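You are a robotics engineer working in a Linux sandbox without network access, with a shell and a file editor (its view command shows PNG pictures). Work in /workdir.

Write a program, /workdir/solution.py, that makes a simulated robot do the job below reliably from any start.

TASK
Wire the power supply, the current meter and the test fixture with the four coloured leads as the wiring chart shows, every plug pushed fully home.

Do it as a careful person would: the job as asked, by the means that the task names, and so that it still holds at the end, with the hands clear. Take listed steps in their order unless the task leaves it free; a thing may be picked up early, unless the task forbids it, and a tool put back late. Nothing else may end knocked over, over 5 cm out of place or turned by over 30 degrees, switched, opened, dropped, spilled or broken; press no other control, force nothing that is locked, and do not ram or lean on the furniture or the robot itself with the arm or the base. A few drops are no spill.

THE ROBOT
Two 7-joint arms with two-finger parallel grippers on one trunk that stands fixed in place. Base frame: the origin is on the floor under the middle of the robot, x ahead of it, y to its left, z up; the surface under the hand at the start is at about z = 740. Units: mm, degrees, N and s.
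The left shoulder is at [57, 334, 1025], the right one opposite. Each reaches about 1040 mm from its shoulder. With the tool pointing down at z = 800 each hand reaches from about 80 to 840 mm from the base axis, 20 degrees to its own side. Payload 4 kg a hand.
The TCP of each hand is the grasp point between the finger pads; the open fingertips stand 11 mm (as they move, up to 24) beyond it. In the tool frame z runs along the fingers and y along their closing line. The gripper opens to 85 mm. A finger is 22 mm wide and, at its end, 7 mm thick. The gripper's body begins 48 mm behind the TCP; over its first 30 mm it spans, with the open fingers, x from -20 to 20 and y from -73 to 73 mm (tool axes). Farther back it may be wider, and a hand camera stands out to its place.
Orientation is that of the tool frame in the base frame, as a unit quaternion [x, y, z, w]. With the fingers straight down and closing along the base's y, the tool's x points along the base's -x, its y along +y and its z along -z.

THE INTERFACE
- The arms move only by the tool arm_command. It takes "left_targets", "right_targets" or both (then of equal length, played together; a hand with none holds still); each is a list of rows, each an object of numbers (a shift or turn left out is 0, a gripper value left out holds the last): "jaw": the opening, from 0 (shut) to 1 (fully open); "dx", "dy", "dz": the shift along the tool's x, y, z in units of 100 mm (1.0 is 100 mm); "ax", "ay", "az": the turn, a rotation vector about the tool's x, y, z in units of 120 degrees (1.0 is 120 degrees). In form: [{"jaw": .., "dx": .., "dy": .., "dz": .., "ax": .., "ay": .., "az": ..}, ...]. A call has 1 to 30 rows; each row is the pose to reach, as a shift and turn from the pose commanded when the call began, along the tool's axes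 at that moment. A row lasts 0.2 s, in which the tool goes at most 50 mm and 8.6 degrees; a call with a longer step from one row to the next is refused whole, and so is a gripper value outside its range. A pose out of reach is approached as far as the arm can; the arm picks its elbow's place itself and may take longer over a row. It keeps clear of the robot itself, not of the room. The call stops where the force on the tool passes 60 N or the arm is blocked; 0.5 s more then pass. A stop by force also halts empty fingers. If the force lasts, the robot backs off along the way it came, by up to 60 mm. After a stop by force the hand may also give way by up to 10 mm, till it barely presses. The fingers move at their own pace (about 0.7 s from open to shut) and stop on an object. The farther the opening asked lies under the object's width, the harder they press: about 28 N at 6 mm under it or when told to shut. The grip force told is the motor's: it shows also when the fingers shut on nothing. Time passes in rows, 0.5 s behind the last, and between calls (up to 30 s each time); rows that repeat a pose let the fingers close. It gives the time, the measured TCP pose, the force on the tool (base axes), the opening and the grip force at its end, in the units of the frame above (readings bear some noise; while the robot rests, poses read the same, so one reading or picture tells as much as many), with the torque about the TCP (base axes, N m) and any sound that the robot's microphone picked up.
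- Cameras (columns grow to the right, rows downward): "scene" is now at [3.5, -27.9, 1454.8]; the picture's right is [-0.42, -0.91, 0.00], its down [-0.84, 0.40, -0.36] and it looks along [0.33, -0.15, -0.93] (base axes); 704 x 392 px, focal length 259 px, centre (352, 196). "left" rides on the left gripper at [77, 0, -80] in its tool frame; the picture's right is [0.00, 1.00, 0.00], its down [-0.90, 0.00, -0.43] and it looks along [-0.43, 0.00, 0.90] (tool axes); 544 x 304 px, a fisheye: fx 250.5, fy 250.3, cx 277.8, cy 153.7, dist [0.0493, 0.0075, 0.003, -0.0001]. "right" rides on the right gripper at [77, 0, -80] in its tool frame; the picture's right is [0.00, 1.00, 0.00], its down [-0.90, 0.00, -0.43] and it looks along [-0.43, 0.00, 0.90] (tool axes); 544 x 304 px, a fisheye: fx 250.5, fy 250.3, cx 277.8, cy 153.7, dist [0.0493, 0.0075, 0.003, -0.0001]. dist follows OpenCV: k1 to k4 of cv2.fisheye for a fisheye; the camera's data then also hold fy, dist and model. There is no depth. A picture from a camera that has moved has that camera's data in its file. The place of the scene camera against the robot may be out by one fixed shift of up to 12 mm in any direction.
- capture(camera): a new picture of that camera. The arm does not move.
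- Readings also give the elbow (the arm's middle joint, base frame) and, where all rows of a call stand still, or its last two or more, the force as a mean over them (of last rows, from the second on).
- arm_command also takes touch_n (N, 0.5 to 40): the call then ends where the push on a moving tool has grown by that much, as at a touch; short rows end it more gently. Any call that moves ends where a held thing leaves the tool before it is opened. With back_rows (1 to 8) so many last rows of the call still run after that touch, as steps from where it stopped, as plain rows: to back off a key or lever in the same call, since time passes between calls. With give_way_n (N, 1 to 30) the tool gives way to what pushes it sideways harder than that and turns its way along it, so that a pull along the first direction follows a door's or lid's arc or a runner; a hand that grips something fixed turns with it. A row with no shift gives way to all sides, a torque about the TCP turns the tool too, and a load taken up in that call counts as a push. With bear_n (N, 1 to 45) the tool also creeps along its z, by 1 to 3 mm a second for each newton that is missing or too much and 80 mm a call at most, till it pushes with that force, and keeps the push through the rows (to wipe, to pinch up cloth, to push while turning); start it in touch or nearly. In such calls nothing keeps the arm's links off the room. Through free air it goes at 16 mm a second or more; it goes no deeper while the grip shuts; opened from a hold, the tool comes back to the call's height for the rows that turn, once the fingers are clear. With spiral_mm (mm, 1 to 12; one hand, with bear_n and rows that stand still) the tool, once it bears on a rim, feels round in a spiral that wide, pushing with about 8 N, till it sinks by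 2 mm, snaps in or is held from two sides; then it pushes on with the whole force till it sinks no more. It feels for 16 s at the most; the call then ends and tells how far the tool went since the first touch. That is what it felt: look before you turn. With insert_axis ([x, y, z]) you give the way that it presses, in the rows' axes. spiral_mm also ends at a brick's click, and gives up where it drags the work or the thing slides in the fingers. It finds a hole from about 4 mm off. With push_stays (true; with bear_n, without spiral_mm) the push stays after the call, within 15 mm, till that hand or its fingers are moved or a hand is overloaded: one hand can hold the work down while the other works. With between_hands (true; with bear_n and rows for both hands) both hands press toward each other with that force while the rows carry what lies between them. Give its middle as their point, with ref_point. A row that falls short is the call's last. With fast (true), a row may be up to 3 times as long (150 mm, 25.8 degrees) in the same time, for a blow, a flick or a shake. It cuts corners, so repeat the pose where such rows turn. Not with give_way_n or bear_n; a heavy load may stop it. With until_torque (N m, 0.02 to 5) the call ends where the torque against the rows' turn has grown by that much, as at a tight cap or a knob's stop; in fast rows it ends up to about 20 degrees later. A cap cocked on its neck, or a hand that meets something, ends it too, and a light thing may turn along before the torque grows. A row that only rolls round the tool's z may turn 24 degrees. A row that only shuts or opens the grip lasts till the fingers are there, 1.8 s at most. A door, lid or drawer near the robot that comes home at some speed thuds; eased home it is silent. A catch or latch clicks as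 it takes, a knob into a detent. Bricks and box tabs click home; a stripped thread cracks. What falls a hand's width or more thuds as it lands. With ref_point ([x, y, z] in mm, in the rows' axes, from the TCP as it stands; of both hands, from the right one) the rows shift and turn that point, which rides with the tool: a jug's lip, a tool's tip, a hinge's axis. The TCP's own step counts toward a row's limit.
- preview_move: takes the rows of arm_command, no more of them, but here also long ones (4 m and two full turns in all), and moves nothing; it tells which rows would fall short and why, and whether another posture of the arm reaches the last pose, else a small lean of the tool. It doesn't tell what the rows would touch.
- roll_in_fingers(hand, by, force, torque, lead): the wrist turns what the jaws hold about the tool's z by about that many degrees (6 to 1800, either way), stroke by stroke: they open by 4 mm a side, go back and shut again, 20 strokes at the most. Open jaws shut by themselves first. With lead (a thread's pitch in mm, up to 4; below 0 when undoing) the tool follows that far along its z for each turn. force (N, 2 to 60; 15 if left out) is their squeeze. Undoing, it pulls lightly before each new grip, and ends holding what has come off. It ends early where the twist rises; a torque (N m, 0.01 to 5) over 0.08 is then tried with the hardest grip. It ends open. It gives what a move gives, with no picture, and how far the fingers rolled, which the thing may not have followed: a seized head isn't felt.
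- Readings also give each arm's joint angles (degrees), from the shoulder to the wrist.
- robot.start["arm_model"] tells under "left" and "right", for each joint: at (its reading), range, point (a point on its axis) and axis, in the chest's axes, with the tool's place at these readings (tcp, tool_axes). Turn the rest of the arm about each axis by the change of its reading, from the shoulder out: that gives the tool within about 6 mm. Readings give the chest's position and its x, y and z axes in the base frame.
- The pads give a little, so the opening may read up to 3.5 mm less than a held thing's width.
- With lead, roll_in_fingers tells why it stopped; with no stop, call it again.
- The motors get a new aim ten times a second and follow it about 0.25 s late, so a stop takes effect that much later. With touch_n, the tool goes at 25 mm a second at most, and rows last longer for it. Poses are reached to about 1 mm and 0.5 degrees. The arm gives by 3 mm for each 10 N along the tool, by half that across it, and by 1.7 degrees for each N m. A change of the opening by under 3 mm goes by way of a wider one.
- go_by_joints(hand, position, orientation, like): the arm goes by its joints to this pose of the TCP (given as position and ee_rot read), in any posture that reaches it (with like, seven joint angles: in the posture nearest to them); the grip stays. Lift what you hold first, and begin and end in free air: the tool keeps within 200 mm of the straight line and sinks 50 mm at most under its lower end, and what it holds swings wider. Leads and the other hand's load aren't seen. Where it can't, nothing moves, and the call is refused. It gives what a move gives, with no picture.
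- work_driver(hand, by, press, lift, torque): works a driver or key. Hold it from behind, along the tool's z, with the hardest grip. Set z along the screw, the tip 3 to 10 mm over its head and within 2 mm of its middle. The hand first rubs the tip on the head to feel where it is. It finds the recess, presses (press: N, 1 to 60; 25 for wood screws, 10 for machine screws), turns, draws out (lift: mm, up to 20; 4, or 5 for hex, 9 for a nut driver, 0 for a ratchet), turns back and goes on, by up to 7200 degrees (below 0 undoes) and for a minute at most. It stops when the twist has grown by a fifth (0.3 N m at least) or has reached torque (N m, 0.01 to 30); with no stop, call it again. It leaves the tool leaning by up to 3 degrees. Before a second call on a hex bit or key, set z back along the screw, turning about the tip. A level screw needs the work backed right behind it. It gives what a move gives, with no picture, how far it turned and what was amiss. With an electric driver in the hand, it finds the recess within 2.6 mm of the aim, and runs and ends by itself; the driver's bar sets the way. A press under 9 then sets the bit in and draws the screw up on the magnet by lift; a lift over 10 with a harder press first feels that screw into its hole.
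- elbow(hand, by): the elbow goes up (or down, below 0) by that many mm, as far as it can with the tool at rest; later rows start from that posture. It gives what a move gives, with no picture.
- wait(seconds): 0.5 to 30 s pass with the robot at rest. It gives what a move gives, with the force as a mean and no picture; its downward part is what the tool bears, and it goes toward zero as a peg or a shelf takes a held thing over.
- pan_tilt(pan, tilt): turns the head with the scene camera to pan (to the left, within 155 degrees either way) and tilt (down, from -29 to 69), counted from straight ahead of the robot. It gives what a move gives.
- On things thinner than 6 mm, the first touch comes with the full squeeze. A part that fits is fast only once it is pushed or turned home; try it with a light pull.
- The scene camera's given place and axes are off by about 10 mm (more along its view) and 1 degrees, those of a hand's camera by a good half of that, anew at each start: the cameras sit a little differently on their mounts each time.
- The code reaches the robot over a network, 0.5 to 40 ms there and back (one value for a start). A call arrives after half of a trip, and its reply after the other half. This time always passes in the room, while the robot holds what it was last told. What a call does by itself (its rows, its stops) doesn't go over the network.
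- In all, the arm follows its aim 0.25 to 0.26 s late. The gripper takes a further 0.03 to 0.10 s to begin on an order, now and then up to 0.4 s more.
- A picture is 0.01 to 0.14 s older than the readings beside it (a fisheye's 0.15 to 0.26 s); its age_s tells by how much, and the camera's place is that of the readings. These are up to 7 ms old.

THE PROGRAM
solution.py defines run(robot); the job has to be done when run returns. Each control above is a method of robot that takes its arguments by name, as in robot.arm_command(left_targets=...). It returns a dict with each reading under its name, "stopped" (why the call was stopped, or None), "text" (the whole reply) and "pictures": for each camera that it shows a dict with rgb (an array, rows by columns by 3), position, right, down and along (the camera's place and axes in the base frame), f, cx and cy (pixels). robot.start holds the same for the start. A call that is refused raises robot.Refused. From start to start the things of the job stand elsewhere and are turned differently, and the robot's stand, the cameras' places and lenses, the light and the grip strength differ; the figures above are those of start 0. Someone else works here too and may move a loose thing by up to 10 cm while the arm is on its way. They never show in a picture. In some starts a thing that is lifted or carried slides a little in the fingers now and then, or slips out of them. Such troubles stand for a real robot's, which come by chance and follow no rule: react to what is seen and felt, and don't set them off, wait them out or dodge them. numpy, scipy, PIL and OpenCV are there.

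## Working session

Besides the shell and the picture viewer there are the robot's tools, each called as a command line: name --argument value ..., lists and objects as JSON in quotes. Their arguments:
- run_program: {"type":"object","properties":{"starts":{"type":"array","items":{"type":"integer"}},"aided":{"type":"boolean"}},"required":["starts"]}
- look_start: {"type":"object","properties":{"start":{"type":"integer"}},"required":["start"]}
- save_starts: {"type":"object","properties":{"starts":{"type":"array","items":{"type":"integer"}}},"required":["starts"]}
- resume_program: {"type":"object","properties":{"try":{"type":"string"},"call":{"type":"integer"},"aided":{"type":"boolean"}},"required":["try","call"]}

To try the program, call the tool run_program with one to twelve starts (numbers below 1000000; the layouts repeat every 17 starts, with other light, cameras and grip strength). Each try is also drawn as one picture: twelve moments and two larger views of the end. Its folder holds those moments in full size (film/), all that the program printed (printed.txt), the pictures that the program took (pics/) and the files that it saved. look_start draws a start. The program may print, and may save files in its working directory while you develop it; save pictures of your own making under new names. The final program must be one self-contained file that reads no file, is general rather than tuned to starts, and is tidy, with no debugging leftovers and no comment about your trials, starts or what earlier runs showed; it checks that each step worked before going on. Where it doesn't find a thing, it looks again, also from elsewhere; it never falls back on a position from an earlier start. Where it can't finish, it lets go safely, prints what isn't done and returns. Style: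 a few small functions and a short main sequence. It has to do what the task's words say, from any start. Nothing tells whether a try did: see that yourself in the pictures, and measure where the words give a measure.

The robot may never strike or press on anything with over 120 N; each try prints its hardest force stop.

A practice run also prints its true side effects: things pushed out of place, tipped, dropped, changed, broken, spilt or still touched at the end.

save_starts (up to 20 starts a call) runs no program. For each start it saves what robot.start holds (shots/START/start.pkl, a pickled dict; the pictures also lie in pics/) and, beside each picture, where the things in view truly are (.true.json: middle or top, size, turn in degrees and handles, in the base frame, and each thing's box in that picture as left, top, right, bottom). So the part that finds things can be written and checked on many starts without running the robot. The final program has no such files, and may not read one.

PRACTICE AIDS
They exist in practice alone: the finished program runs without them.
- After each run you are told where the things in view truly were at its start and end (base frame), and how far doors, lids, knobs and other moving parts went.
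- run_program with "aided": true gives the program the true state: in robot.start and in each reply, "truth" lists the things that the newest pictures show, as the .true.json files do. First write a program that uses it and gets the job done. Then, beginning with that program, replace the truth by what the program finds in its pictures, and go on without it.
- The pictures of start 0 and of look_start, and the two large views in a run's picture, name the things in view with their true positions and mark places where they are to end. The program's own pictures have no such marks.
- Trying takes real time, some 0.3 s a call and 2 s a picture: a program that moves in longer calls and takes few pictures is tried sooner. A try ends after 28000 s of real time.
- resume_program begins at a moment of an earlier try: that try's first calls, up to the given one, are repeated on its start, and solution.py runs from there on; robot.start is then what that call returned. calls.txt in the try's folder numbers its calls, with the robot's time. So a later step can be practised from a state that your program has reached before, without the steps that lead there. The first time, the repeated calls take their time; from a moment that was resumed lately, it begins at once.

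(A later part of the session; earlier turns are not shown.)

```bash
cd /workdir; cat build.py; wc src/*; cat src/a_base.py
```

```text
import sys,os,re
mode=sys.argv[1]
s=''.join(open(f'src/{f}').read() for f in sorted(os.listdir('src')) if f[0] in 'abcd' and f.endswith('.py'))
if mode=='final':
    s=''.join(l for l in s.splitlines(True) if not l.rstrip().endswith('# DEV'))
else:
    preset=None
    if len(sys.argv)>2:
        l=[l for l in open(f'runs/{sys.argv[2]}/out.txt') if l.startswith('row')][0]; preset=eval(l[l.index('['):l.index(']')+1])
    s+=open('src/z_dev.py').read()+f"SNAPS = {mode=='snaps'}\nPRESET = {preset}\n"
    if preset: s+="_n=note\n"+f"def locate_sockets(arms,f=locate_sockets):\n    note('row',PRESET); return f(arms)\n"
compile(s,'solution.py','exec'); open('solution.py','w').write(s); print(len(s.splitlines()),'lines')
  355  2039 16794 src/a_base.py
  157  1158  8827 src/b_vis.py
  177  1189  9376 src/c_plan.py
  310  1813 15345 src/d_act.py
   51   330  2786 src/z_dev.py
 1050  6529 53128 total
"""Wires the supply, the meter and the fixture with the four leads. Units: mm, degrees, N."""
import copy
import functools
import itertools

import cv2
import numpy as np
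from scipy import ndimage
from scipy.optimize import least_squares
from scipy.spatial.transform import Rotation
from scipy.stats import siegelslopes

# The sockets' places along the row of instruments (to the left of the meter's COM).
SOCKETS = {
    "supply 3 V": 198, "supply 12 V": 164, "supply 5 V": 130, "supply GND": 96,
    "meter AMP": 34, "meter COM": 0, "meter VOLT": -34,
    "fixture 5 V": -96, "fixture GND": -130, "fixture 12 V": -164, "fixture FAN": -198,
}
CHART = {
    "red": ("supply 12 V", "meter AMP"),
    "yellow": ("meter COM", "fixture 12 V"),
    "blue": ("supply 5 V", "fixture 5 V"),
    "black": ("supply GND", "fixture GND"),
}
WIRED = [socket for pair in CHART.values() for socket in pair]
TABLE, SOCKET_HEIGHT, PANEL_HEIGHT = 740.0, 35.0, 82.0
# A plug's outline: its radius against the distance back from the pin's tip.
PROFILE = np.array([(15, 5.2), (16.5, 6), (21, 6), (25, 5.4), (38, 5.4), (42, 6), (44.5, 6), (47, 3.3),
                    (56, 2.6), (56.5, 1.9), (66, 1.9)])
PIN, MIDDLE, REAR, RADIUS, CABLE = 15.0, 31.0, 56.0, 6.0, 350.0
# Nearly shut, the fingers end FINGER beyond the TCP; their pads reach PAD ahead and back.
FINGER, PAD = 24.3, 11.0
# The pads take a plug GRIP behind its tip; they come down on it, and leave it, opened to JAW.
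GRIP, JAW = 33.0, 19.0
ROUNDS = 30
UP = np.array([0.0, 0.0, 1.0])


def heading(yaw):
    yaw = np.radians(yaw)
    return np.stack([np.cos(yaw), np.sin(yaw), np.zeros_like(yaw)], -1)


def tool_axes(yaw, lean):
    """Fingers down and closing across the heading yaw, their tips leaning ahead by lean."""
    return Rotation.from_euler("ZY", [yaw, 180 - lean], degrees=True).as_matrix()


def turn_between(a, b):
    return Rotation.from_matrix(a.T @ b).as_rotvec(degrees=True)


def grid(origin, *axes):
    """The points origin + a * u + b * v + ... for pairs (values, unit vector)."""
    values = np.meshgrid(*[a for a, _ in axes], indexing="ij", sparse=True)
    return origin + sum(v[..., None] * unit for v, (_, unit) in zip(values, axes))


class Plug:
    """A plug by its colour, the middle of its body and the way that its pin points."""

    def __init__(self, colour, middle, yaw, pitch=0.0):
        self.colour, self.middle, self.yaw, self.pitch = colour, middle, (yaw + 180) % 360 - 180, pitch
        self.across = heading(yaw + 90)
        self.axis = heading(yaw) * np.cos(np.radians(pitch)) + UP * np.sin(np.radians(pitch))
        self.score = 0.0

    def at(self, back):
        """The point of the axis that lies so far behind the pin's tip."""
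        return self.middle + (MIDDLE - back) * self.axis

    def changed(self, change):
        """Shifted (ahead, left, up) and turned (yaw, pitch)."""
        shift = change[0] * self.axis + change[1] * self.across + change[2] * np.cross(self.axis, self.across)
        return Plug(self.colour, self.middle + shift, self.yaw + change[3], self.pitch + change[4])

    def distance(self, other):
        return np.linalg.norm(self.middle - other.middle)


class Row:
    """The row of sockets in the instruments' front panels."""

    def __init__(self, middle, yaw):
        self.middle, self.yaw, self.ahead, self.left = middle, yaw, heading(yaw), heading(yaw + 90)

    def at(self, out, left, up=0.0):
        return self.middle - out * self.ahead + left * self.left + up * UP

    def out(self, points):
        return (self.middle - points) @ self.ahead

    def sockets(self):
        return np.array([self.at(0, left) for left in SOCKETS.values()])

    def home(self, colour, socket):
        """A plug that is pushed fully into this socket."""
        return Plug(colour, self.at(MIDDLE - PIN, SOCKETS[socket]), self.yaw)


class View:
    """A hand camera's picture; mount (mm, centiradians) corrects the camera's given place."""

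    def __init__(self, picture, mount):
        self.picture = picture
        self.rgb = np.asarray(picture["rgb"], np.float32)
        self.set_mount(mount)

    def set_mount(self, mount):
        given = np.stack([self.picture[k] for k in ("right", "down", "along")], 1)
        self.position = self.picture["position"] + given @ mount[:3]
        self.axes = given @ Rotation.from_rotvec(mount[3:] / 100).as_matrix()

    def project(self, points):
        pic = self.picture
        x, y, z = np.moveaxis((points - self.position) @ self.axes, -1, 0)
        r = np.hypot(x, y) + 1e-9
        angle = np.arctan2(r, z)
        scale = angle * np.polyval(np.r_[pic["dist"][::-1], 1], angle ** 2) / r
        return np.stack([x * scale * pic["f"] + pic["cx"], y * scale * pic["fy"] + pic["cy"]], -1)

    def sample(self, points, image):
        """An image's values at a 2-D array of points; NaN outside the picture."""
        return cv2.remap(image, self.project(points).astype(np.float32), None, cv2.INTER_LINEAR,
                         borderValue=(np.nan,) * 4)

    def find_colours(self, row):
        """Rates each pixel (0 to 1) for each lead's colour, in the light that the table shows."""
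        table = grid(row.at(0, 0, -SOCKET_HEIGHT), (np.arange(5, 260, 6.0), -row.ahead),
                     (np.arange(-270, 270, 6.0), row.left))
        table = self.sample(table, self.rgb).reshape(-1, 3)
        table = table[np.isfinite(table[:, 0])]
        table = table if len(table) > 50 else self.rgb.reshape(-1, 3)
        table = table[np.argsort(table.min(1))][len(table) * 6 // 10:len(table) * 9 // 10]
        r, g, b = np.moveaxis(self.rgb / np.median(table, 0), -1, 0)
        high, low = np.maximum(r, np.maximum(g, b)), np.minimum(r, np.minimum(g, b))
        light = np.maximum(high, 0.5)
        maps = {"red": np.minimum(r - g, r - 2 * g + b) / light / 0.68,
                "yellow": np.minimum(g - b, 2 * g - r - b) / light / 0.42,
                "blue": np.minimum(b - g, b - r) / light / 0.46,
                "black": (0.63 - 2 * high + low) / 0.27, "any": np.ones_like(high)}
        self.maps = {colour: np.clip(value, 0, 1) for colour, value in maps.items()}
        return self

    def shadeless(self):
        """This view with black rated against what lies just left and right of it, which leaves shadows out."""
        view, high, span = copy.copy(self), self.rgb.max(2), np.ones((1, 17), np.uint8)
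        around = cv2.morphologyEx(high, cv2.MORPH_CLOSE, span)
        darker = (around - high) / np.maximum(around - cv2.erode(high, span), 0.3 * around + 1)
        view.maps = {**self.maps, "black": self.maps["black"] * np.clip(1.2 * darker - 0.1, 0, 1)}
        return view

    def uncrossed(self, colour):
        """One colour's map, unknown where a lead of another bright colour is in front."""
        others = np.max([self.maps[other] for other in ("red", "yellow", "blue") if other != colour], 0)
        return np.where(cv2.dilate(others, None) > 0.25, np.float32(np.nan), self.maps[colour])

    def without(self, colour, *lines):
        """This view with lines (points, width) marked as unknown in one colour's map."""
        view = copy.copy(self)
        view.maps = {**self.maps, colour: self.maps[colour].copy()}
        for points, width in lines:
            pixels = width * self.picture["f"] / np.linalg.norm(points[0] - self.position)
            line = np.int32(8 * self.project(points))
            cv2.polylines(view.maps[colour], [line], False, np.nan, int(pixels) + 1, shift=3)
        return view


class Arm:
    def __init__(self, robot, side):
        self.robot, self.side = robot, side
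        self.sign = 1 if side == "left" else -1
        self.model = robot.start["arm_model"][side]
        self.chest = np.array(robot.start["chest position"], float)
        self.mount = np.zeros(6)
        self.snapped = False
        self.read(robot.start)

    def read(self, reply):
        self.position = np.array(reply[self.side + "_position"], float)
        self.axes = Rotation.from_quat(reply[self.side + "_ee_rot"]).as_matrix()
        self.force = np.array(reply[self.side + "_wrist_force"], float)
        self.opening, self.squeeze = reply[self.side + "_opening"], reply[self.side + "_grasp_force"]
        self.snapped |= any(line.startswith("heard") and "snap" in line for line in reply["text"].splitlines())
        return reply["stopped"]

    def command(self, rows, **options):
        return self.read(self.robot.arm_command(**{self.side + "_targets": rows}, **options))

    def move(self, position, axes=None, step=40.0, jaw=None, rest=0, **options):
        """Goes straight to a pose and rests there for some rows; returns why it was stopped, or None."""
        axes = self.axes if axes is None else axes
        shift, turn = self.axes.T @ (position - self.position), turn_between(self.axes, axes)
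        count = int(max(np.linalg.norm(shift) / step, np.linalg.norm(turn) / 7)) + 1
        whole = np.r_[shift / 100, turn / 120]
        rows = [dict(zip(("dx", "dy", "dz", "ax", "ay", "az"), map(float, whole * min(k / count, 1))))
                for k in range(1, min(count + rest, 30) + 1)]
        if jaw is not None:
            rows[0]["jaw"] = jaw / 85
        stopped = self.command(rows, **options)
        return self.move(position, axes, step, None, rest, **options) if count > 30 and not stopped else stopped

    def is_at(self, position, axes, mm, degrees):
        return (np.linalg.norm(position - self.position) < mm
                and np.linalg.norm(turn_between(self.axes, axes)) < degrees)

    def settle_at(self, position, axes, mm):
        for _ in range(3):
            if self.is_at(position, axes, mm, 1.0) or self.move(position, axes, step=15):
                break
        return self.is_at(position, axes, 2.5, 2.5)

    def grip(self, width):
        self.command([{"jaw": width / 85}])

    def look(self):
        return View(self.robot.capture(camera=self.side)["pictures"][self.side], self.mount)

    def forward(self, joints):
        """The tool's place and axes, and a point of each joint, at these joint angles."""
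        turn, shift, points = np.eye(3), self.chest, []
        change = np.radians(joints - self.model["at"])[:, None] * self.model["axis"]
        for point, step in zip(np.array(self.model["point"]), Rotation.from_rotvec(change).as_matrix()):
            points.append(turn @ point + shift)
            turn, shift = turn @ step, shift + turn @ (point - step @ point)
        return turn @ self.model["tcp"] + shift, turn @ np.array(self.model["tool_axes"]).T, points

    def posture(self, position, axes):
        """Joint angles for a pose with the elbow up and out, and their margin (degrees) to any limit."""
        def misfit(joints):
            tcp, tool, points = self.forward(joints)
            upper, line = points[3] - points[1], points[5] - points[1]
            out = np.cross(UP, line) / np.linalg.norm(line[:2])
            swivel = np.arctan2(self.sign * upper @ out, upper @ np.cross(line, out) / np.linalg.norm(line))
            return np.r_[(tcp - position) / 2, turn_between(axes, tool), np.degrees(swivel) - 40]

        fit = least_squares(misfit, [0.0, 50, -50, 90, 60, 55, 90], max_nfev=30, xtol=1e-4)
        low, high = np.array(self.model["range"]).T
        low[3], low[5] = 20, 10
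        return fit.x, min(np.min(fit.x - low), np.min(high - fit.x)) - 10 * np.abs(fit.fun).max()

    def travel(self, position, axes):
        """Goes through free air to a pose, and arrives with the elbow up and out."""
        like = self.posture(position, axes)[0]
        try:
            self.read(self.robot.go_by_joints(hand=self.side, position=position.tolist(), like=like.tolist(),
                                              orientation=Rotation.from_matrix(axes).as_quat().tolist()))
        except self.robot.Refused as refusal:
            note("REFUSED", refusal)  # DEV
            self.move(position, axes)

    def park(self):
        position, axes = np.array([420.0, self.sign * 480, 1020]), tool_axes(0, 0)
        if not self.is_at(position, axes, 20, 10):
            self.travel(position, axes)


def ring_scores(view, points):
    """How much each point looks like the middle of a light ring round a dark hole."""
    grey = np.log(view.rgb.mean(2) + 10)

    def circle(radius, count):
        return np.stack([view.sample(points + radius * np.array([0, np.cos(a), np.sin(a)]), grey)
                         for a in np.arange(count) * 2 * np.pi / count])

    hole, ring, panel = circle(0, 1)[0], circle(5, 8), circle(10.5, 8)
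    score = np.minimum(ring.min(0) - np.sort(panel, 0)[-2], 3 * (ring.mean(0) - hole))
    return np.clip(np.nan_to_num(score), 0, 0.5)


def find_row(view):
    """The rough place of the row of sockets, or None."""
    points = grid((TABLE + SOCKET_HEIGHT) * UP, (np.arange(400, 760, 2.0), heading(0)),
                  (np.arange(-450, 450, 1.0), heading(90)))
    score = ndimage.maximum_filter(ring_scores(view, points), (5, 9))
    best, row = 2.4, None
    for yaw in np.arange(-15, 15.1, 1.0):
        steps = np.round(Row(np.zeros(3), yaw).sockets()[:, :2] / [2, 1]).astype(int)
        total = ndimage.uniform_filter(sum(np.roll(score, -step, (0, 1)) for step in steps), (3, 5))
        peak = np.unravel_index(total.argmax(), total.shape)
        if total[peak] > best:
            best, row = total[peak], Row(points[peak], yaw)
    return row


def ring_pixel(view, middle, left, reach):
    """The pixel of the ring that lies within reach of middle, or None."""
    def steps(half):
        return np.arange(-4 * half, 4 * half + 1) / 4

    radius = np.hypot(*np.meshgrid(steps(11), steps(11)))
    ring = cv2.GaussianBlur(np.float32((radius > 2.8) & (radius < 7.4)), (0, 0), 3)
    seen = view.sample(grid(middle, (steps(11 + reach), UP), (steps(11 + reach), left)), view.rgb).mean(2)
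    match = cv2.matchTemplate(np.nan_to_num(seen), ring, cv2.TM_CCOEFF_NORMED)
    if match.max() < 0.88:
        return None
    i, j = np.array(ndimage.center_of_mass(np.maximum(match - match.max() + 0.05, 0))) / 4 - reach
    return view.project(middle + i * UP + j * left)


def fit_row(views, row, reaches):
    """Fits the row's place and the cameras' mounts to the rings in each arm's views; None if they disagree."""
    def misfit(values):
        for arm, mount in zip(views, values[4:].reshape(-1, 6)):
            arm.mount = mount.copy()
            for view in views[arm]:
                view.set_mount(mount)
        points = Row(values[:3], values[3]).sockets()
        return np.concatenate([view.project(points[k]) - pixel for view, k, pixel in rings] + [values[4:] / 50])

    values = np.concatenate([row.middle, [row.yaw]] + [arm.mount for arm in views])
    for reach in reaches:
        rings = [(view, k, ring_pixel(view, point, row.left, reach))
                 for arm in views for view in views[arm] for k, point in enumerate(row.sockets())]
        rings = [ring for ring in rings if ring[2] is not None]
        if len(rings) < 15:
            return None
        values = least_squares(misfit, values, loss="soft_l1", f_scale=0.3).x
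        row, error = Row(values[:3], values[3]), np.median(np.abs(misfit(values)))
    note("row" if len(views) > 1 else "  one", values.round(2).tolist(), len(rings), round(error, 2))  # DEV
    return row if error < 0.4 and len(rings) >= 28 * len(views) else None


def look_at_row(arm, row):
    """Pictures of the sockets from several sides."""
    poses = ((110, 20, 110, 0, 30), (70, -20, 55, 20, 32), (65, 130, 55, -25, 28), (15, 60, 125, 15, 8),
             (120, 20, 150, -10, -5))
    views, arm.mount = [], np.zeros(6)
    for out, aside, up, yaw, lean in poses:
        position, axes = row.at(out, arm.sign * aside, up), tool_axes(row.yaw + arm.sign * yaw, lean)
        if not views:
            arm.travel(position + 30 * UP, axes)
        arm.move(position, axes, jaw=85, rest=3)
        views.append(arm.look())
    return views


def locate_sockets(arms):
    """The row of sockets, or None; finds each camera's mount on the way. Ends with the right hand parked."""
    for x, y in ((400, 0), (460, -100), (340, 100), (460, 100), (340, -100)):
        arms[0].park()
        position, axes = np.array([x, y, 930.0]), tool_axes(0, 30)
        arms[1].travel(position, axes)
        arms[1].move(position, axes, jaw=85)
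        row, views = find_row(arms[1].look()), {}
        for arm, other in (arms[::-1], arms):
            if row:
                other.park()
                views[arm] = look_at_row(arm, row)
                row = fit_row({arm: views[arm]}, find_row(views[arm][0]) or row, (14, 7, 4))
        row = row and fit_row(views, row, (5,))
        if row:
            return row
    return None
```

```bash
cd /workdir; cat src/b_vis.py src/c_plan.py
```

```text
def seen_in(views, colour, points):
    """How much of a colour the views show at a 2-D array of points, as their mean."""
    seen = np.stack([view.sample(points, view.maps[colour]) for view in views])
    return np.float32(np.nansum(seen, 0) / np.maximum(np.isfinite(seen).sum(0), 1))


@functools.lru_cache(None)
def plug_filter(yaw):
    """A filter (2 mm a cell) that answers to a plug's body at this heading, with its cable behind."""
    cells = grid(0, (np.arange(-36, 37, 2.0), heading(0)), (np.arange(-36, 37, 2.0), heading(90)))
    ahead, side = cells @ heading(yaw), np.abs(cells @ heading(yaw + 90))
    body = np.abs(ahead) < 14.5
    parts = ((0.45, body & (side < 2.5)), (0.45, body & (side > 2.5) & (side < 5.5)),
             (-0.7, body & (side > 9) & (side < 14)), (-0.2, (ahead > 19) & (ahead < 32) & (side < 6)),
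             (0.1, (ahead < -17) & (ahead > -32) & (side < 2.1)),
             (-0.2, (ahead < -20) & (ahead > -30) & (side > 5) & (side < 10)))
    return np.float32(sum(weight * part / part.sum() for weight, part in parts))


def plug_guesses(views, row, colour, height):
    """Places in front of the instruments that look like a plug of this colour, the best first."""
    points = grid(row.at(0, 0, height - SOCKET_HEIGHT), (np.arange(-330, 50, 2.0), row.ahead),
                  (np.arange(-380, 380, 2.0), row.left))
    seen, yaws = seen_in(views, colour, points), range(-180, 180, 15)
    seen = cv2.morphologyEx(seen, cv2.MORPH_TOPHAT, cv2.getStructuringElement(cv2.MORPH_ELLIPSE, (15, 15)))
    scores = np.stack([cv2.filter2D(seen, -1, plug_filter(yaw)) for yaw in yaws])
    best = scores.max(0) * (row.out(points) > 4) * (row.out(points) < 285)
    peaks, guesses = np.argwhere((best == ndimage.maximum_filter(best, 9)) & (best > 0.25)), []
    for i, j in sorted(peaks, key=lambda peak: -best[tuple(peak)])[:10]:
        for k in scores[:, i, j].argmax() - np.array([0, len(yaws) // 2]):
            guesses.append(Plug(colour, points[i, j], row.yaw + yaws[k]))
            guesses[-1].score = scores[k, i, j] + 0.6 * cable_behind(views, guesses[-1])
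    return sorted(guesses, key=lambda guess: -guess.score)


def outline(view, plug, back, side):
    """The silhouette that a view would show of a plug, on a grid along and across it."""
    stations = np.arange(PROFILE[0, 0], PROFILE[-1, 0], 0.5)
    radius = np.interp(stations, *PROFILE.T)
    sight = plug.at(stations[:, None]) - view.position
    slant = np.abs(sight @ plug.axis) / np.linalg.norm(np.cross(sight, plug.axis), axis=1)
    offset = (back[:, None] - stations) / np.maximum(radius * slant, 0.6)
    width = (radius * np.sqrt(np.clip(1 - offset ** 2, 0, 1))).max(1)
    return np.float32(np.abs(side) < width[:, None])


def fit_plug(views, plug, spread, dark=(0, 0)):
    """Lays the plug's outline on the pictures. spread: how far each of its five freedoms may go.

    dark: up to how far back, and from how far aside, a black plug has something dark behind it."""
    back, side = np.arange(4, 60, 0.5), np.arange(-10, 10.1, 0.5)
    maps = {view: view.uncrossed(plug.colour) for view in views}

    def pictured(view, pose):
        across = np.cross(pose.axis, pose.middle - view.position)
        points = grid(pose.at(0), (-back, pose.axis), (side, across / np.linalg.norm(across)))
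        return view.sample(points, maps[view])

    def expected(view, pose):
        shape = outline(view, pose, back, side)
        blur = 2 * np.linalg.norm(pose.middle - view.position) / view.picture["f"]
        pin = (shape == 0) & (np.abs(side) < 3) & (back[:, None] < 20)
        unsure = (pin | (back[:, None] < dark[0]) & (np.abs(side) >= dark[1])) & (pose.colour == "black")
        return cv2.GaussianBlur(shape, (0, 0), 0.8 * blur), ~unsure / blur

    def seen(change):
        return np.array([pictured(view, plug.changed(change)) for view in views])

    change, prior = np.zeros(5), 1.0 / np.array(spread) ** 2
    for _ in range(9):
        shapes, weights = map(np.array, zip(*[expected(view, plug.changed(change)) for view in views]))
        now = seen(change)
        slopes = np.stack([(seen(change + step) - seen(change - step)) / (2 * step.sum())
                           for step in np.diag([1.5, 0.5, 0.7, 2, 4])], -1)
        weights = weights / np.sqrt(1 + ((now - shapes) / 0.4) ** 2)
        a = np.nan_to_num(slopes * weights[..., None]).reshape(-1, 5)
        b = np.nan_to_num((now - shapes) * weights).ravel()
        step = np.linalg.solve(a.T @ a + np.diag(prior), -a.T @ b - prior * change)
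        change += np.clip(step, -3, 3)
        if np.abs(step).max() < 0.1:
            break
    fitted, good = plug.changed(change), weights > 0
    if good.sum() > 1200 and now[good].std() > 0.1:
        fitted.score = np.corrcoef(now[good], shapes[good])[0, 1]
    return fitted


def fit_sliding(views, plug, slides, spread, dark):
    """The best fit of a plug that may have slid along its axis."""
    fits = [fit_plug(views, plug.changed([slide, 0, 0, 0, 0]), spread, dark) for slide in slides]
    return max(fits, key=lambda fit: fit.score)


def trace_arc(views, colour, start, yaw):
    """The arc that a cable follows back from a point: points 3 mm apart, their headings, and how clear it is."""
    kinks, bends = np.meshgrid(np.arange(-24, 25, 4.0), np.arange(-1.5, 1.51, 0.1))
    yaws = yaw + kinks.reshape(-1, 1) + bends.reshape(-1, 1) * np.arange(0, 78, 3)
    points = start - np.cumsum(3 * heading(yaws), 1)
    points[..., 2] = np.linspace(start[2], TABLE + 3, yaws.shape[1])
    middle, *sides = [seen_in(views, colour, points + d * heading(yaws + 90)) for d in (0, -7, 7)]
    in_view = seen_in(views, "any", points).sum(1)
    ridge = (middle - np.maximum(*sides)).sum(1) / np.maximum(in_view, 12)
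    return points[ridge.argmax()], yaws[ridge.argmax()], ridge.max()


def cable_behind(views, plug):
    """How clearly a cable runs on from a lying plug's rear."""
    return trace_arc(views, plug.colour, plug.at(REAR), plug.yaw)[2]


def trace_cable(views, plug):
    """Points and headings along the first stretch of a lying plug's cable."""
    points, yaws, _ = trace_arc(views, plug.colour, plug.at(REAR), plug.yaw)
    more, their_yaws, clear = trace_arc(views, plug.colour, points[-1], yaws[-1])
    return (np.vstack([points, more]), np.r_[yaws, their_yaws]) if clear > 0.3 else (points, yaws)


def find_seated(views, row, felt):
    """For each socket that holds a plug of the right colour, that plug. felt: the sockets where one went home."""
    seated, views = {}, [view.shadeless() for view in views]
    for colour, sockets in CHART.items():
        for socket in sockets:
            home = row.home(colour, socket)
            plug = fit_sliding(views, home, (0, -4, -8), (6, 0.3, 0.2, 0.3, 0.1), (39, 0))
            note("  seat", socket, round(plug.score, 2), (plug.middle - home.middle).round(1), quiet=plug.score < 0.5)  # DEV
            if plug.score > (0.45 if socket in felt else 0.8) and -4 < row.out(plug.at(PIN)) < PIN - 2:
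                seated[socket] = plug
    return seated


def find_loose(views, row, colour, seated):
    """The plugs of one colour that aren't among its seated ones."""
    found, count = [], 2 - len(seated)
    for height in (RADIUS, 16, 26, 36) * (count > 0):
        for guess in plug_guesses(views, row, colour, height)[:count + 3]:
            if all(guess.distance(other) > 10 for other in seated + found):
                plug = fit_plug(views, guess, (10, 10, 3, 20, 5))
                cable = cable_behind(views, plug)
                note("  cand", colour, height, round(plug.score, 2), round(cable, 2), (plug.middle - row.middle).round(), round(plug.yaw), round(plug.pitch), quiet=True)  # DEV
                plug.score -= max(0.0, (0.55 if colour == "black" else 0.25) - cable)
                if plug.score > 0.62 and all(plug.distance(other) > 10 for other in seated + found):
                    found.append(plug)
                if sum(plug.score > 0.85 for plug in found) == count:
                    return [plug for plug in found if plug.score > 0.85]
    return sorted(found, key=lambda plug: -plug.score)[:count]


def clutter(views, spot, yaw, jaw=JAW):
    """For each colour, how much of it (1 is a cable right across) is in the way of fingers coming down on a spot."""
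    along, across, up = np.arange(-12, 12.1, 2), np.linspace(-1, 1, 21) * (jaw / 2 + 7), np.arange(2, 41, 2.0)
    points = grid(spot * [1, 1, 0] + TABLE * UP, (along, heading(yaw)), (across, heading(yaw + 90)),
                  (up, UP - 0.18 * heading(yaw))).reshape(-1, len(up), 3)
    seen = [view.sample(points, cv2.merge([view.maps[colour] for colour in CHART])) for view in views]
    solid = np.nan_to_num(np.fmin.reduce(seen)).max(1)
    return np.clip((solid - 0.35) / 0.25, 0, 1).sum(0) / 35


class Survey:
    """What two pictures from above show: the plugs in their sockets, the loose ones, and what covers these."""

    def __init__(self, views, row, felt):
        self.views, self.row = views, row
        self.seated, self.loose = find_seated(views, row, felt), []
        for colour in CHART:
            self.loose += find_loose(views, row, colour, self.seated_ends(colour))
        self.count = len(self.seated) + len(self.loose)
        self.covers = {plug: clutter(self.without(plug), plug.at(GRIP), plug.yaw) for plug in self.loose}
        note("  loose", [(p.colour, round(p.score, 2), (p.middle - row.at(0, 0, -35)).round().astype(int).tolist(), round(p.yaw), round(p.pitch), {c: round(float(v), 2) for c, v in zip(CHART, self.covers[p]) if v > 0.05}) for p in self.loose])  # DEV

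    def seated_ends(self, colour):
        return [plug for plug in self.seated.values() if plug.colour == colour]

    def without(self, plug):
        """The views with a plug and the first stretch of its cable rubbed out."""
        body, cable = plug.at(np.array([[PIN + 4], [REAR - 9]])), trace_cable(self.views, plug)[0]
        return [view.without(plug.colour, (body, 17), (np.vstack([body, cable]), 9)) for view in self.views]

    def buried(self, spot):
        """How many of the leads that are wired at both ends lie over or round a spot."""
        return sum(enclosed(wired_path(self.row, colour), spot) for colour in CHART
                   if len(self.seated_ends(colour)) == 2)

    def covered(self, plug):
        return self.covers[plug].sum() > 0.15 or self.buried(plug.at(GRIP)) > 0.8

    def moved(self, plug, place):
        """This survey as it would be with a loose plug laid at a free place."""
        survey = copy.copy(self)
        survey.loose = [place if other is plug else other for other in self.loose]
        survey.covers = {**self.covers, place: np.zeros(len(CHART))}
        return survey

    def gaps(self):
        """How far each seated plug stands out from the line that the others form."""
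        left = np.array([SOCKETS[socket] for socket in self.seated])
        out = np.array([self.row.out(plug.at(PIN)) for plug in self.seated.values()])
        slope, usual = siegelslopes(out, left) if len(out) > 4 else (0.0, 1.0)
        note("  gaps", dict(zip(left, out.round(1))), quiet=True)  # DEV
        return dict(zip(self.seated, out - slope * left - min(usual, 1.0)))


def look_from_above(arm, row, shift):
    """Two pictures of the table in front of the instruments."""
    views, places = [], [row.at(85 + shift[0], left + shift[1], 240) for left in (125, -125)]
    for place in sorted(places, key=lambda place: np.linalg.norm(place - arm.position)):
        place[1] = arm.sign * max(arm.sign * place[1], -120)
        arm.move(place, tool_axes(row.yaw, -8), step=45, jaw=85, rest=2)
        views.append(arm.look().find_colours(row))
        tag("survey")  # DEV
    return views


def lead_path(a, b):
    """Roughly where a lead lies whose plugs are at a and b, seen from above."""
    t = np.linspace(0, 1, 60)[:, None]
    for reach in np.arange(40, 400, 15):
        path = ((1 - t) ** 3 * a.at(REAR) + 3 * (1 - t) ** 2 * t * a.at(REAR + reach)
                + 3 * (1 - t) * t ** 2 * b.at(REAR + reach) + t ** 3 * b.at(REAR))
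        if np.linalg.norm(np.diff(path, axis=0), axis=1).sum() > CABLE:
            break
    return np.float32(np.vstack([a.at(np.arange(0, REAR, 8)[:, None]), path, b.at(0)])[:, :2])


@functools.lru_cache(None)
def wired_path(row, colour):
    return lead_path(*[row.home(colour, socket) for socket in CHART[colour]])


def enclosed(path, spot):
    """From 0 to 1, how surely a spot lies under a lead or within its bight."""
    return 1 / (1 + np.exp(-(cv2.pointPolygonTest(path, tuple(spot[:2]), True) + 22) / 7))


def beneath(path, spot):
    """From 0 to 1, how surely a lead is in the way of fingers that come down on a spot."""
    return 1 / (1 + np.exp((np.linalg.norm(path - spot[:2], axis=1).min() - 22) / 7))


def failures_at(spot, troubles):
    return sum(np.linalg.norm((spot - trouble)[:2]) < 14 for trouble in troubles)


def plan_order(survey, troubles):
    """The order of moves (plug, socket) that lays the fewest cables over loose plugs: its cost, and the moves."""
    row, loose = survey.row, survey.loose
    options = [(k, socket) for k, plug in enumerate(loose) for socket in CHART[plug.colour]
               if socket not in survey.seated]

    @functools.lru_cache(None)
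    def risks(colour, made):
        """For each loose plug, the trouble that this lead gives it after these moves of the lead's plugs."""
        fixed = survey.seated_ends(colour) + [row.home(colour, socket) for _, socket in made]
        free = [plug for k, plug in enumerate(loose) if plug.colour == colour and k not in dict(made)]
        if not made or len(fixed + free) < 2:
            return [np.clip(6 * survey.covers[plug][list(CHART).index(colour)] - 0.3, 0, 1) for plug in loose]
        path = lead_path(*fixed, *free)
        if not free:
            return [2 * enclosed(path, plug.at(GRIP)) for plug in loose]
        return [beneath(path[:40], plug.at(GRIP)) if plug in free
                else beneath(path, plug.at(GRIP)) + 0.4 * enclosed(path, plug.at(GRIP)) for plug in loose]

    @functools.lru_cache(None)
    def best(made):
        risk = np.sum([risks(c, frozenset(m for m in made if loose[m[0]].colour == c)) for c in CHART], 0)
        choices = []
        for k, socket in options:
            if all(k != j and socket != other for j, other in made):
                way = loose[k].distance(row.home(None, socket)) / 250
                cost = 10 * risk[k] + way ** 2 + (0 if made else failures_at(loose[k].middle, troubles))
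                later, moves = best(made | {(k, socket)})
                choices.append((cost + later, [(loose[k], socket)] + moves))
        return min(choices, key=lambda choice: choice[0], default=(0.0, []))

    return best(frozenset())


def free_place(survey, plug):
    """Where to lay a plug, clear of other things and of the leads' final paths: how bad it is, and the place."""
    row, views = survey.row, survey.without(plug)
    ends = [end for end in survey.loose + list(survey.seated.values()) if end.colour == plug.colour]

    def cost(place):
        spot = place.at(GRIP)
        passed = sum(((other.middle - plug.middle) @ row.left) * ((other.middle - place.middle) @ row.left) < 0
                     for other in survey.loose)
        return (2 * sum(enclosed(wired_path(row, colour), spot) for colour in CHART) + place.distance(plug) / 300
                + clutter(views, spot, place.yaw, 40).sum() + 0.5 * clutter(views, place.at(6), place.yaw).sum()
                + sum(max(place.distance(end) - 230, 0) / 60 for end in ends) + 0.25 * passed
                + max(row.out(place.middle) - row.out(plug.middle), 0) / 70)

    place = min((Plug(plug.colour, row.at(out, left, RADIUS - SOCKET_HEIGHT), row.yaw + left / 12)
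                 for out in range(80, 231, 30) for left in range(-250, 231, 20)), key=cost)
    return cost(place), place


def plan_aside(survey, troubles, cost):
    """A plug and a place for it that make the wiring cheaper than cost, or None."""
    best = None
    for plug in survey.loose:
        if cost > 8 and not survey.covered(plug):
            bad, place = free_place(survey, plug)
            total = 5 + 5 * bad + plan_order(survey.moved(plug, place), troubles)[0]
            note("  place", plug.colour, (plug.middle - survey.row.middle).round(), (place.middle - survey.row.middle).round(), round(bad, 1), round(total, 1), quiet=True)  # DEV
            if total < cost:
                cost, best = total, (plug, place)
    return best


def plan_drag(survey, plug, troubles):
    """Where and at which heading to pinch a covered plug's cable, and the shift that draws the plug clear."""
    row, views = survey.row, survey.without(plug)
    points, yaws = trace_cable(survey.views, plug)

    def pinch_cost(k):
        return (clutter(views, points[k], yaws[k], 18).sum() + survey.buried(points[k]) + 0.012 * k
                + 0.5 * failures_at(points[k], troubles) + max(50 - row.out(points[k]), 0) / 20)

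    def shift_cost(shift):
        pull = -shift @ heading(yaws[k])
        aside = shift + pull * heading(yaws[k])
        spot = plug.at(GRIP + pull) + aside * np.exp(-k / 15)
        astray = max(55 - row.out(spot), row.out(spot) - 230, row.out(points[k] + shift) - 295,
                     abs((spot - row.middle) @ row.left) - 235, abs((points[k] + shift - row.middle) @ row.left) - 245)
        return (clutter(views, spot, plug.yaw).sum() + 0.4 * clutter(views, spot, plug.yaw, 45).sum()
                + 0.3 * sum(clutter(views, points[k] + part * shift, yaws[k], 4).sum() for part in (0.4, 0.7, 1))
                + failures_at(spot, troubles) + max(astray, 0) / 20 + survey.buried(spot)
                + np.linalg.norm(aside) / 200 - survey.buried(plug.middle) * pull / 100)

    k = min(range(4, len(points) - 2, 2), key=pinch_cost)
    shift = min((length * heading(yaws[k] + 180 + angle) for length in (45, 70, 95)
                 for angle in range(-80, 81, 20)), key=shift_cost)
    note("  drag", k, round(pinch_cost(k), 2), shift.round(), round(shift_cost(shift), 2))  # DEV
    return points[k], yaws[k], shift
```

```bash
cd /workdir; cat src/d_act.py src/z_dev.py; python3 dev/brief.py 018_start86 | cut -c1-260
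```

```text
def grasp_pose(row, spot, yaw, pitch=0.0):
    """The tool's pose that takes what lies at a spot, leaning as little as keeps the hand off the instruments."""
    corners = np.array([(x, side * y, z) for side in (-1, 1)
                        for x, y, z in ((-20, 62, -48), (-20, 48, -25), (-14, 30, 0), (-PAD, 17, FINGER))])
    for lean in (10, 17, 24, 31):
        axes = tool_axes(yaw, max(lean + pitch, 0))
        deep = min(8.0, (spot[2] - TABLE - 0.3 - PAD * abs(axes[2, 0])) / -axes[2, 2])
        position = spot - (FINGER - deep) * axes[:, 2]
        points = position + corners @ axes.T
        if np.all((row.out(points) > 2) | (points[:, 2] > TABLE + PANEL_HEIGHT + 3)):
            break
    return position, axes


def resting(plug):
    """The plug as seen, but level if it is nearly so, and no lower than the table lets it lie."""
    pitch = plug.pitch - np.clip(plug.pitch, -1, 1)
    height = max(plug.middle[2], TABLE + RADIUS + 13 * np.sin(np.radians(abs(pitch))))
    return Plug(plug.colour, np.r_[plug.middle[:2], height], plug.yaw, pitch)


def come_over(arm, position, axes, jaw):
    arm.travel(position * [1, 1, 0] + (TABLE + 180) * UP, axes)
    arm.move(position + 55 * UP, axes, step=25, jaw=jaw, rest=2)


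def look_closely(arm, row, plug, position, axes):
    """Looks at a loose plug from beside and from over its grasp pose; returns it as seen, or None."""
    def fit(view, guess):
        return fit_plug([view], guess, (8, 8, 0.01, 10, 0.01))

    aside = 100 * plug.across * np.sign(plug.across @ (arm.chest + [0, arm.sign * 330, 0] - position))
    high = position * [1, 1, 0] + (TABLE + 170) * UP
    arm.travel(high + aside, axes)
    arm.move(high + aside, axes, jaw=JAW, rest=2)
    beside = arm.look().find_colours(row)
    tag("aside", colour=plug.colour, plug=plug.__dict__)  # DEV
    arm.move(high, axes)
    arm.move(position + 55 * UP, axes, step=25, rest=2)
    over = arm.look().find_colours(row)
    seen = fit(over, resting(plug))
    other, sight = fit(beside, seen), beside.position - seen.middle
    if other.score > 0.75:
        parallax = np.array([(seen.middle - other.middle) @ seen.across, (seen.yaw - other.yaw + 180) % 360 - 180])
        up, pitch = parallax * sight[2] / (sight @ seen.across)
        note("  stereo", round(other.score, 2), f"z{seen.middle[2] + up - TABLE:.1f}/{seen.pitch + pitch:.0f}")  # DEV
        seen = fit(over, resting(seen.changed([0, 0, up, 0, pitch])))
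    tag("hover", colour=plug.colour, plug=seen.__dict__)  # DEV
    note("  hover", round(seen.score, 2), round(other.score, 2), f"z{seen.middle[2] - TABLE:.1f}/{seen.pitch:.0f}", (seen.middle - plug.middle).round(1), round(seen.yaw - plug.yaw), truth_of(seen))  # DEV
    return seen if seen.score > 0.65 and seen.distance(plug) < 12 else None


def pinch(arm, position, axes, widths):
    """Comes down to a pose by feel and shuts the fingers; tells whether they hold something of such width."""
    arm.move(position + 28 * UP, axes, step=15)
    if not arm.settle_at(position + 28 * UP, axes, 1.0):
        note("  unreached", (arm.position - position).round(1))  # DEV
        return False
    touched = arm.move(position, axes, step=3, touch_n=3.5)
    note("  down", (arm.position - position).round(1), arm.force, bool(touched))  # DEV
    if touched and arm.position[2] > position[2] + 1.5:
        snap(arm, "blocked")  # DEV
        return False
    arm.grip(0)
    note("  shut", arm.opening, arm.force)  # DEV
    return widths[0] < arm.opening < widths[1]


def let_go(arm, jaw=JAW + 2):
    """Opens the fingers a little and lifts them clear."""
    if arm.squeeze > 5:
        arm.grip(max(jaw, arm.opening + 7))
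    arm.move(arm.position + 40 * UP, step=12)
    arm.move(arm.position * [1, 1, 0] + (TABLE + 165) * UP)


class Hold:
    """How a plug sits in the fingers: its tip in the tool's axes, and the tool's lean that makes it level."""

    def __init__(self, arm, plug):
        self.arm, self.colour = arm, plug.colour
        self.tip = arm.axes.T @ (plug.at(0) - arm.position) * [1, 0, 1]
        self.lean = np.degrees(np.arcsin(-arm.axes[2, 0])) - plug.pitch

    def plug(self):
        ahead = self.arm.axes @ tool_axes(0, self.lean)[0]
        middle = self.arm.position + self.arm.axes @ self.tip - MIDDLE * ahead
        return Plug(self.colour, middle, np.degrees(np.arctan2(ahead[1], ahead[0])), np.degrees(np.arcsin(ahead[2])))

    def pose(self, tip, yaw):
        axes = tool_axes(yaw, self.lean)
        return tip - axes @ self.tip, axes

    def back_out(self):
        """Draws the plug backward from under a cable that lies across its pin and would ride up with it."""
        self.arm.move(self.arm.position + 3 * UP)
        self.arm.move(self.arm.position - 32 * heading(self.plug().yaw), step=5, touch_n=5)
        note("  backed", self.arm.opening, self.arm.force)  # DEV

    def carry(self, tip, yaw):
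        """Lifts the plug over the other cables and takes it over a place; tells whether it got there.

        It stops if the lead is caught."""
        arm, tip = self.arm, tip * [1, 1, 0] + (TABLE + 61) * UP
        stopped = arm.move(arm.position + (tip - self.plug().at(0))[2] * UP, step=15, touch_n=4)
        stopped = stopped or arm.move(*self.pose(tip, yaw), step=24, rest=2, touch_n=4)
        if stopped: note("  caught", arm.force, arm.opening)  # DEV
        return not stopped and arm.opening > 9.5

    def lay_down(self, row, place):
        """Lays the plug, if it is still held, at a place on the table; or as near to it as its lead allows."""
        if self.arm.opening > 3:
            self.arm.move(self.arm.position - max(25 - row.out(self.plug().at(0)), 0) * row.ahead, step=5)
            self.carry(place.at(0), place.yaw)
            self.arm.move(self.arm.position + (TABLE + RADIUS + 1 - self.plug().middle[2]) * UP, step=4, touch_n=3.5)
            note("  laid", (self.plug().middle - row.at(0, 0, -35)).round())  # DEV

    def check(self, row):
        """Looks how far the plug has slid in the fingers; tells whether it can still be plugged in."""
        view, meant = self.arm.look().find_colours(row), self.plug()
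        seen = fit_sliding([view], meant, (0, -9, 9), (5, 2, 0.01, 2, 10), (49, 4.5))
        slid, tipped = (seen.middle - meant.middle) @ meant.axis + 0.7, seen.pitch - 3.5
        tag("held", colour=self.colour, plug=meant.__dict__)  # DEV
        note("  held", round(seen.score, 2), round(slid, 1), round(tipped), self.arm.opening, truth_of(meant))  # DEV
        if seen.score < 0.7:
            return True
        self.tip += slid * self.arm.axes.T @ meant.axis
        return -4.5 < slid < 8 and abs(tipped) < 10


def push_home(hold, row):
    """Pushes the held plug in till it snaps home or sinks no more; tells whether it is in that deep."""
    arm, depth = hold.arm, -np.inf
    for force in (18, 26, 26):
        arm.command([{}] * 2, bear_n=force, spiral_mm=5, insert_axis=(arm.axes.T @ row.ahead).tolist())
        before, depth = depth, -row.out(hold.plug().at(0))
        note("  pushed", force, round(depth, 1), "snap" if arm.snapped else "", arm.opening)  # DEV
        if arm.snapped or depth - before < 0.7 or not 6 < depth < PIN + 4:
            break
    return arm.snapped or abs(depth - PIN) < 3


def insert(hold, row, socket):
    """Takes the held plug to its socket and plugs it in; tells whether it is in."""
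    arm = hold.arm

    def pose(out, up):
        return hold.pose(row.at(out, SOCKETS[socket], up + 1.0), row.yaw)

    if not hold.carry(row.at(55, SOCKETS[socket]), row.yaw) or not hold.check(row):
        return False
    if arm.move(*pose(8, 22), step=20, touch_n=4) or arm.move(*pose(8, 0), step=10, touch_n=4):
        return False
    if not arm.settle_at(*pose(8, 0), 0.5) or arm.opening < 9.5:
        return False
    snap(arm, "front", colour=hold.colour, plug=hold.plug().__dict__)  # DEV
    arm.move(*pose(-5, 0), step=1.3, touch_n=5)
    note("  entered", round(-row.out(hold.plug().at(0)), 1), arm.force)  # DEV
    return arm.opening > 9.5 and push_home(hold, row)


class Wiring:
    """The job's state: the arm at work, where a grasp went wrong, and the sockets where a plug went home."""

    def __init__(self, arms, row):
        self.arms, self.arm, self.row = arms, arms[0], row
        self.troubles, self.felt, self.pushed_again, self.laid_aside = [], set(), [], 0
        self.shifts = itertools.cycle(((70, 40), (0, -50), (70, -40), (0, 50)))

    def survey(self):
        """Looks over the table, and again from elsewhere if a plug isn't found."""
        survey = Survey(look_from_above(self.arm, self.row, (0, 0)), self.row, self.felt)
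        if survey.count < 8:
            note("  missing", len(survey.seated), len(survey.loose))  # DEV
            other = Survey(look_from_above(self.arm, self.row, next(self.shifts)), self.row, self.felt)
            survey = max(survey, other, key=lambda s: s.count)
        return survey

    def choose_arm(self, *poses):
        """Puts the arm to work that reaches all these poses best; tells whether one does."""
        margins = {arm: min(arm.posture(*pose)[1] for pose in poses) for arm in self.arms}
        best = max(margins, key=margins.get)
        note("  margins", np.round(list(margins.values())))  # DEV
        if margins[best] > 0 and margins[self.arm] < min(22, margins[best] - 8):
            self.arm.park()
            self.arm = best
        return margins[best] > 0

    def pick_up(self, survey, plug, goal):
        """Takes a loose plug with a hand that also reaches its goal; returns the hold, or None."""
        row, pose = self.row, grasp_pose(self.row, resting(plug).at(GRIP), plug.yaw, plug.pitch)
        if not self.choose_arm(pose, grasp_pose(row, goal.at(GRIP), goal.yaw)):
            return None
        seen = look_closely(self.arm, row, plug, *pose)
        if not seen or not pinch(self.arm, *grasp_pose(row, seen.at(GRIP), seen.yaw, seen.pitch), (10, 14.5)):
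            return None
        hold = Hold(self.arm, seen)
        if clutter(survey.without(plug), plug.at(6), plug.yaw, 0).sum() > 0.1:
            hold.back_out()
        return hold

    def plug_in(self, survey, plug, socket):
        """Plugs a loose plug into a socket, or else lays it back; tells whether it snapped home."""
        hold = self.pick_up(survey, plug, self.row.home(plug.colour, socket))
        self.arm.snapped = False
        if hold:
            place = hold.plug()
            if not insert(hold, self.row, socket):
                snap(self.arm, "failed", colour=plug.colour)  # DEV
                hold.lay_down(self.row, place)
        let_go(self.arm)
        return self.arm.snapped

    def lay_aside(self, survey, plug, place):
        """Moves a plug away from where other leads are going to lie."""
        note("ASIDE", plug.colour, (plug.middle - self.row.middle).round(), (place.middle - self.row.middle).round())  # DEV
        hold = self.pick_up(survey, plug, place)
        if hold:
            hold.lay_down(self.row, place)
        let_go(self.arm)
        self.laid_aside += 1

    def push_again(self, survey, socket):
        """Pushes on a plug that stands in its socket; one that stayed out after that is plugged in anew."""
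        row, plug = self.row, survey.seated[socket]
        stuck = socket in self.pushed_again and survey.gaps()[socket] > 2.2
        pose = grasp_pose(row, plug.at(GRIP + 1), row.yaw)
        note("AGAIN", socket, stuck)  # DEV
        self.pushed_again.append(socket)
        self.choose_arm(pose)
        come_over(self.arm, *pose, JAW)
        if pinch(self.arm, *pose, (10, 14.5)):
            hold, self.arm.snapped = Hold(self.arm, plug), False
            self.felt.discard(socket)
            if stuck:
                self.arm.move(self.arm.position - 45 * row.ahead, step=5)
            if insert(hold, row, socket) if stuck else push_home(hold, row):
                self.felt.add(socket)
            elif stuck:
                hold.lay_down(row, free_place(survey, plug)[1])
        let_go(self.arm)

    def draw_clear(self, survey, plug):
        """Draws a plug out from under other cables, or out of an awkward place, by its own cable."""
        spot, yaw, shift = plan_drag(survey, plug, self.troubles)
        self.troubles.append(spot)
        spot[2] -= 1
        for position, axes in (grasp_pose(self.row, spot, yaw), grasp_pose(self.row, spot, yaw + 180)):
            if self.choose_arm((position, axes), (position + shift, axes)):
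                come_over(self.arm, position, axes, 14)
                snap(self.arm, "cable")  # DEV
                if pinch(self.arm, position, axes, (1.2, 9)):
                    self.arm.move(position + 0.2 * shift + 5 * UP, step=5)
                    self.arm.move(position + shift + 3 * UP, step=5, touch_n=4)
                    snap(self.arm, "dragged")  # DEV
                let_go(self.arm, 14)
                break

    def take_on(self, survey, plug, socket):
        """Plugs a plug in, or first draws it clear if it is covered. After two failures it tries the other way."""
        note("TAKE", plug.colour, (plug.middle - self.row.middle).round(), round(plug.yaw), socket)  # DEV
        self.felt.discard(socket)
        if survey.covered(plug) != (failures_at(plug.middle, self.troubles) % 3 == 2):
            self.draw_clear(survey, plug)
        elif self.plug_in(survey, plug, socket):
            self.felt.add(socket)
        if socket not in self.felt:
            note("  FAILED")  # DEV
            self.troubles.append(plug.middle)

    def step(self, survey, doubtful):
        """Does the next thing that a survey shows to be needed."""
        cost, moves = plan_order(survey, self.troubles)
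        note("  plan", round(cost, 1), *[f"{p.colour[:3]}>{SOCKETS[s]}" for p, s in moves])  # DEV
        aside = self.laid_aside < 4 and plan_aside(survey, self.troubles, cost)
        if aside:
            self.lay_aside(survey, *aside)
        elif moves:
            self.take_on(survey, *moves[0])
        elif doubtful:
            self.push_again(survey, min(doubtful, key=self.pushed_again.count))

    def finish(self):
        """Looks and acts in turn; returns the sockets that aren't done at the last look."""
        for rounds_left in range(ROUNDS, -1, -1):
            survey = self.survey()
            doubtful = [socket for socket, gap in survey.gaps().items()
                        if socket not in self.felt or gap > (0.9 if self.pushed_again.count(socket) < 2 else 2.2)]
            missing = doubtful + [socket for socket in WIRED if socket not in survey.seated]
            note("SURVEY", len(survey.seated), doubtful, stamp())  # DEV
            if not missing or not rounds_left:
                return missing
            try:
                self.step(survey, doubtful)
            except self.arm.robot.Refused:
                note("REFUSED STEP")  # DEV
                let_go(self.arm)


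def run(robot):
    arms = [Arm(robot, "left"), Arm(robot, "right")]
    row = locate_sockets(arms)
    missing = Wiring(arms, row).finish() if row else WIRED
    for arm in arms:
        arm.park()
    if missing:
        print("Not done: no plug is known to be home in " + ", ".join(missing) + ".")
    else:
        print("All four leads are plugged in as the chart shows.")

# ---- development logging ----
import pickle, traceback, time
np.set_printoptions(precision=1, suppress=True, linewidth=200, legacy='1.25')
LOG, STATE = [], {}
def note(*a, quiet=False):
    if 'out' not in STATE: STATE['out'] = open('out.txt', 'w'); STATE['all'] = open('all.txt', 'w')
    print(*a, file=STATE['all'], flush=True)
    if not quiet: print(*a, file=STATE['out'], flush=True)
def stamp(): return 'call %d t=%.0f' % (STATE['spy'].n, STATE['spy'].time)
def tag(name, **info): LOG[-1].update(tag=name, **info)
def snap(arm, name, **info):
    if SNAPS or name not in ('front', 'cable'): arm.look(); tag(name, **info)
def truth_of(plug):
    T = [x for x in LOG[-1]['truth'] or [] if x['name'] == plug.colour + ' plug']
    if not T: return ''
    q = min(T, key=lambda x: np.linalg.norm(x['centre'] - plug.at(23))); d = q['centre'] - plug.at(23)
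    return 'true', np.array([d @ plug.axis, d @ plug.across, d[2]]), round((q['yaw'] + 270 - plug.yaw) % 360 - 180), q['tilt']
class Spy:
    def __init__(self, robot):
        self.r = robot; self.start = robot.start; self.Refused = robot.Refused; self.n = 0; self.time = 0
    def __getattr__(self, name):
        def f(**kw):
            r = getattr(self.r, name)(**kw); self.n += 1; self.time = r.get('time', self.time)
            extra = [l[:130] for l in r['text'].split('\n') if not l.startswith(('time', 'left_', 'right_', 'chest', 'head', 'left joints', 'right joints', 'taken', 'stops so far'))]
            if extra: note('    #', self.n, name, extra, quiet=all(('as much as was asked' in l or 'sank and bears' in l or l == 'heard: snap') for l in extra))
            self.last = r
            return r
        return f
_look = Arm.look
def look(arm):
    v = _look(arm); pic = dict(v.picture); pic['rgb'] = cv2.imencode('.png', np.asarray(pic['rgb']))[1]
    LOG.append(dict(tag='', n=arm.robot.n, pic=pic, mount=arm.mount, truth=arm.robot.last.get('truth'), p=arm.position, R=arm.axes, w=arm.opening, side=arm.side))
    return v
Arm.look = look
_locate = locate_sockets
def locate_sockets(arms):
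    if PRESET:
        row = Row(np.array(PRESET[:3]), PRESET[3]); arms[1].mount, arms[0].mount = np.array(PRESET[4:]).reshape(2, 6)
        if arms[0].position[2] < 900: arms[0].move(arms[0].position * [1, 1, 0] + 910 * UP)
        if arms[1].position[2] < 900: arms[1].move(arms[1].position * [1, 1, 0] + 910 * UP)
        if abs(arms[1].position[1] + 480) > 30: arms.reverse()
    else: row = _locate(arms)
    if row: LOG.append(dict(tag='row', row=np.r_[row.middle, row.yaw]))
    return row
_run = run
def run(robot):
    STATE['spy'] = Spy(robot)
    try: _run(STATE['spy'])
    except Exception: note(traceback.format_exc()); raise
    finally: note('END', stamp()); pickle.dump(LOG, open('log.pkl', 'wb'))
== 018_start86
 cl
c31 t=53 n0 ASIDE blue [-92. 125. -29.] [-81. 210. -29.] h0.98 z6.0/0 w12.1 laid [-80. 209.   6.] clred0.2,
c51 t=103 n0 yellow [ -70 -145 -30] -30 fixture 12 V h0.99 z6.1/0 w12.0 H0.91/0.7/1 e4.1 o-0.4,0.4 p14.6S clred0.2,
c77 t=147 n1 black [-175 54 -31] -9 fixture GND h0.86 z7.9/-9 w12.0 H0.92/-0.5/2 e2.6 o0.2,1.7 p13.1S clred0.2,
c104 t=193 n2 blue [-62 48 -29] 20 supply 5 V h0.98 z6.0/0 w12.1 H0.85/0.6/2 e3.6 o-0.2,0.6 p15.5S clred0.3,
c130 t=237 n3 red [-56 80 -29] -7 supply 12 V h0.88 z6.5/-2 w16.0 FAILED clred1.5,
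c146 t=269 n3 red [-55 78 -29] -4 meter AMP h0.89 z6.4/-2 BLOCK[ 0.4 -0.1  6.6] [-0.1  0.1 -0.6] True FAILED clred1.3,
c161 t=296 n3 red [-55 78 -29] -4 meter AMP drag 24 0.31 [-65. -69.   0.] 1.09 w3.2 FAILED clred1.2,red0.7,
c176 t=329 n3 red [-190 69 -32] -168 supply 12 V drag 10 1.01 [ 25. -37.   0.] 0.22 w3.3 FAILED REACH190 clred0.6,
c191 t=366 n3 red [-71 100 -30] -21 supply 12 V drag 6 0.07 [-21. -40.   0.] 0.54 w3.0 FAILED clred0.7,
c207 t=407 n3 red [-44 57 -30] 2 supply 12 V h0.97 z6.0/0 w11.8 backed 11.8 [-0.8 -0.1 -0.2] H0.86/0.6/1 e3.8 o-0.7,0.4 p16.0S cl
c235 t=461 n4 red [-101 75 -30] -71 meter AMP h0.99 z6.0/0 w12.6 H0.91/0.6/1 e3.4 o0.6,0.3 p16.2S cl
c262 t=513 n5 black [-135 -56 -30] 32 supply GND h0.96 z6.1/0 w12.1 H0.94/1.2/-2 e3.8 o0.4,0.6 p16.3S cl
c288 t=560 n6 yellow [ -91 -233 -29] -15 meter COM h0.99 z6.0/0 w12.4 H0.93/1.2/0 e4.5 o0.4,-0.7 p16.8S cl
c311 t=610 n7 blue [-66 219 -30] 18 fixture 5 V h0.98 z6.0/0 w12.6 H0.88/-0.2/1 e3.5 o-0.4,0.6 p14.7S cl
c337 t=667 n8 ['supply 5 V'] AGAIN supply 5 V False w12.3 o0.1,0.3 p15.1! o0.3,0.9 p14.9! cl
c351 t=710 n8 END call 352 t=718
```

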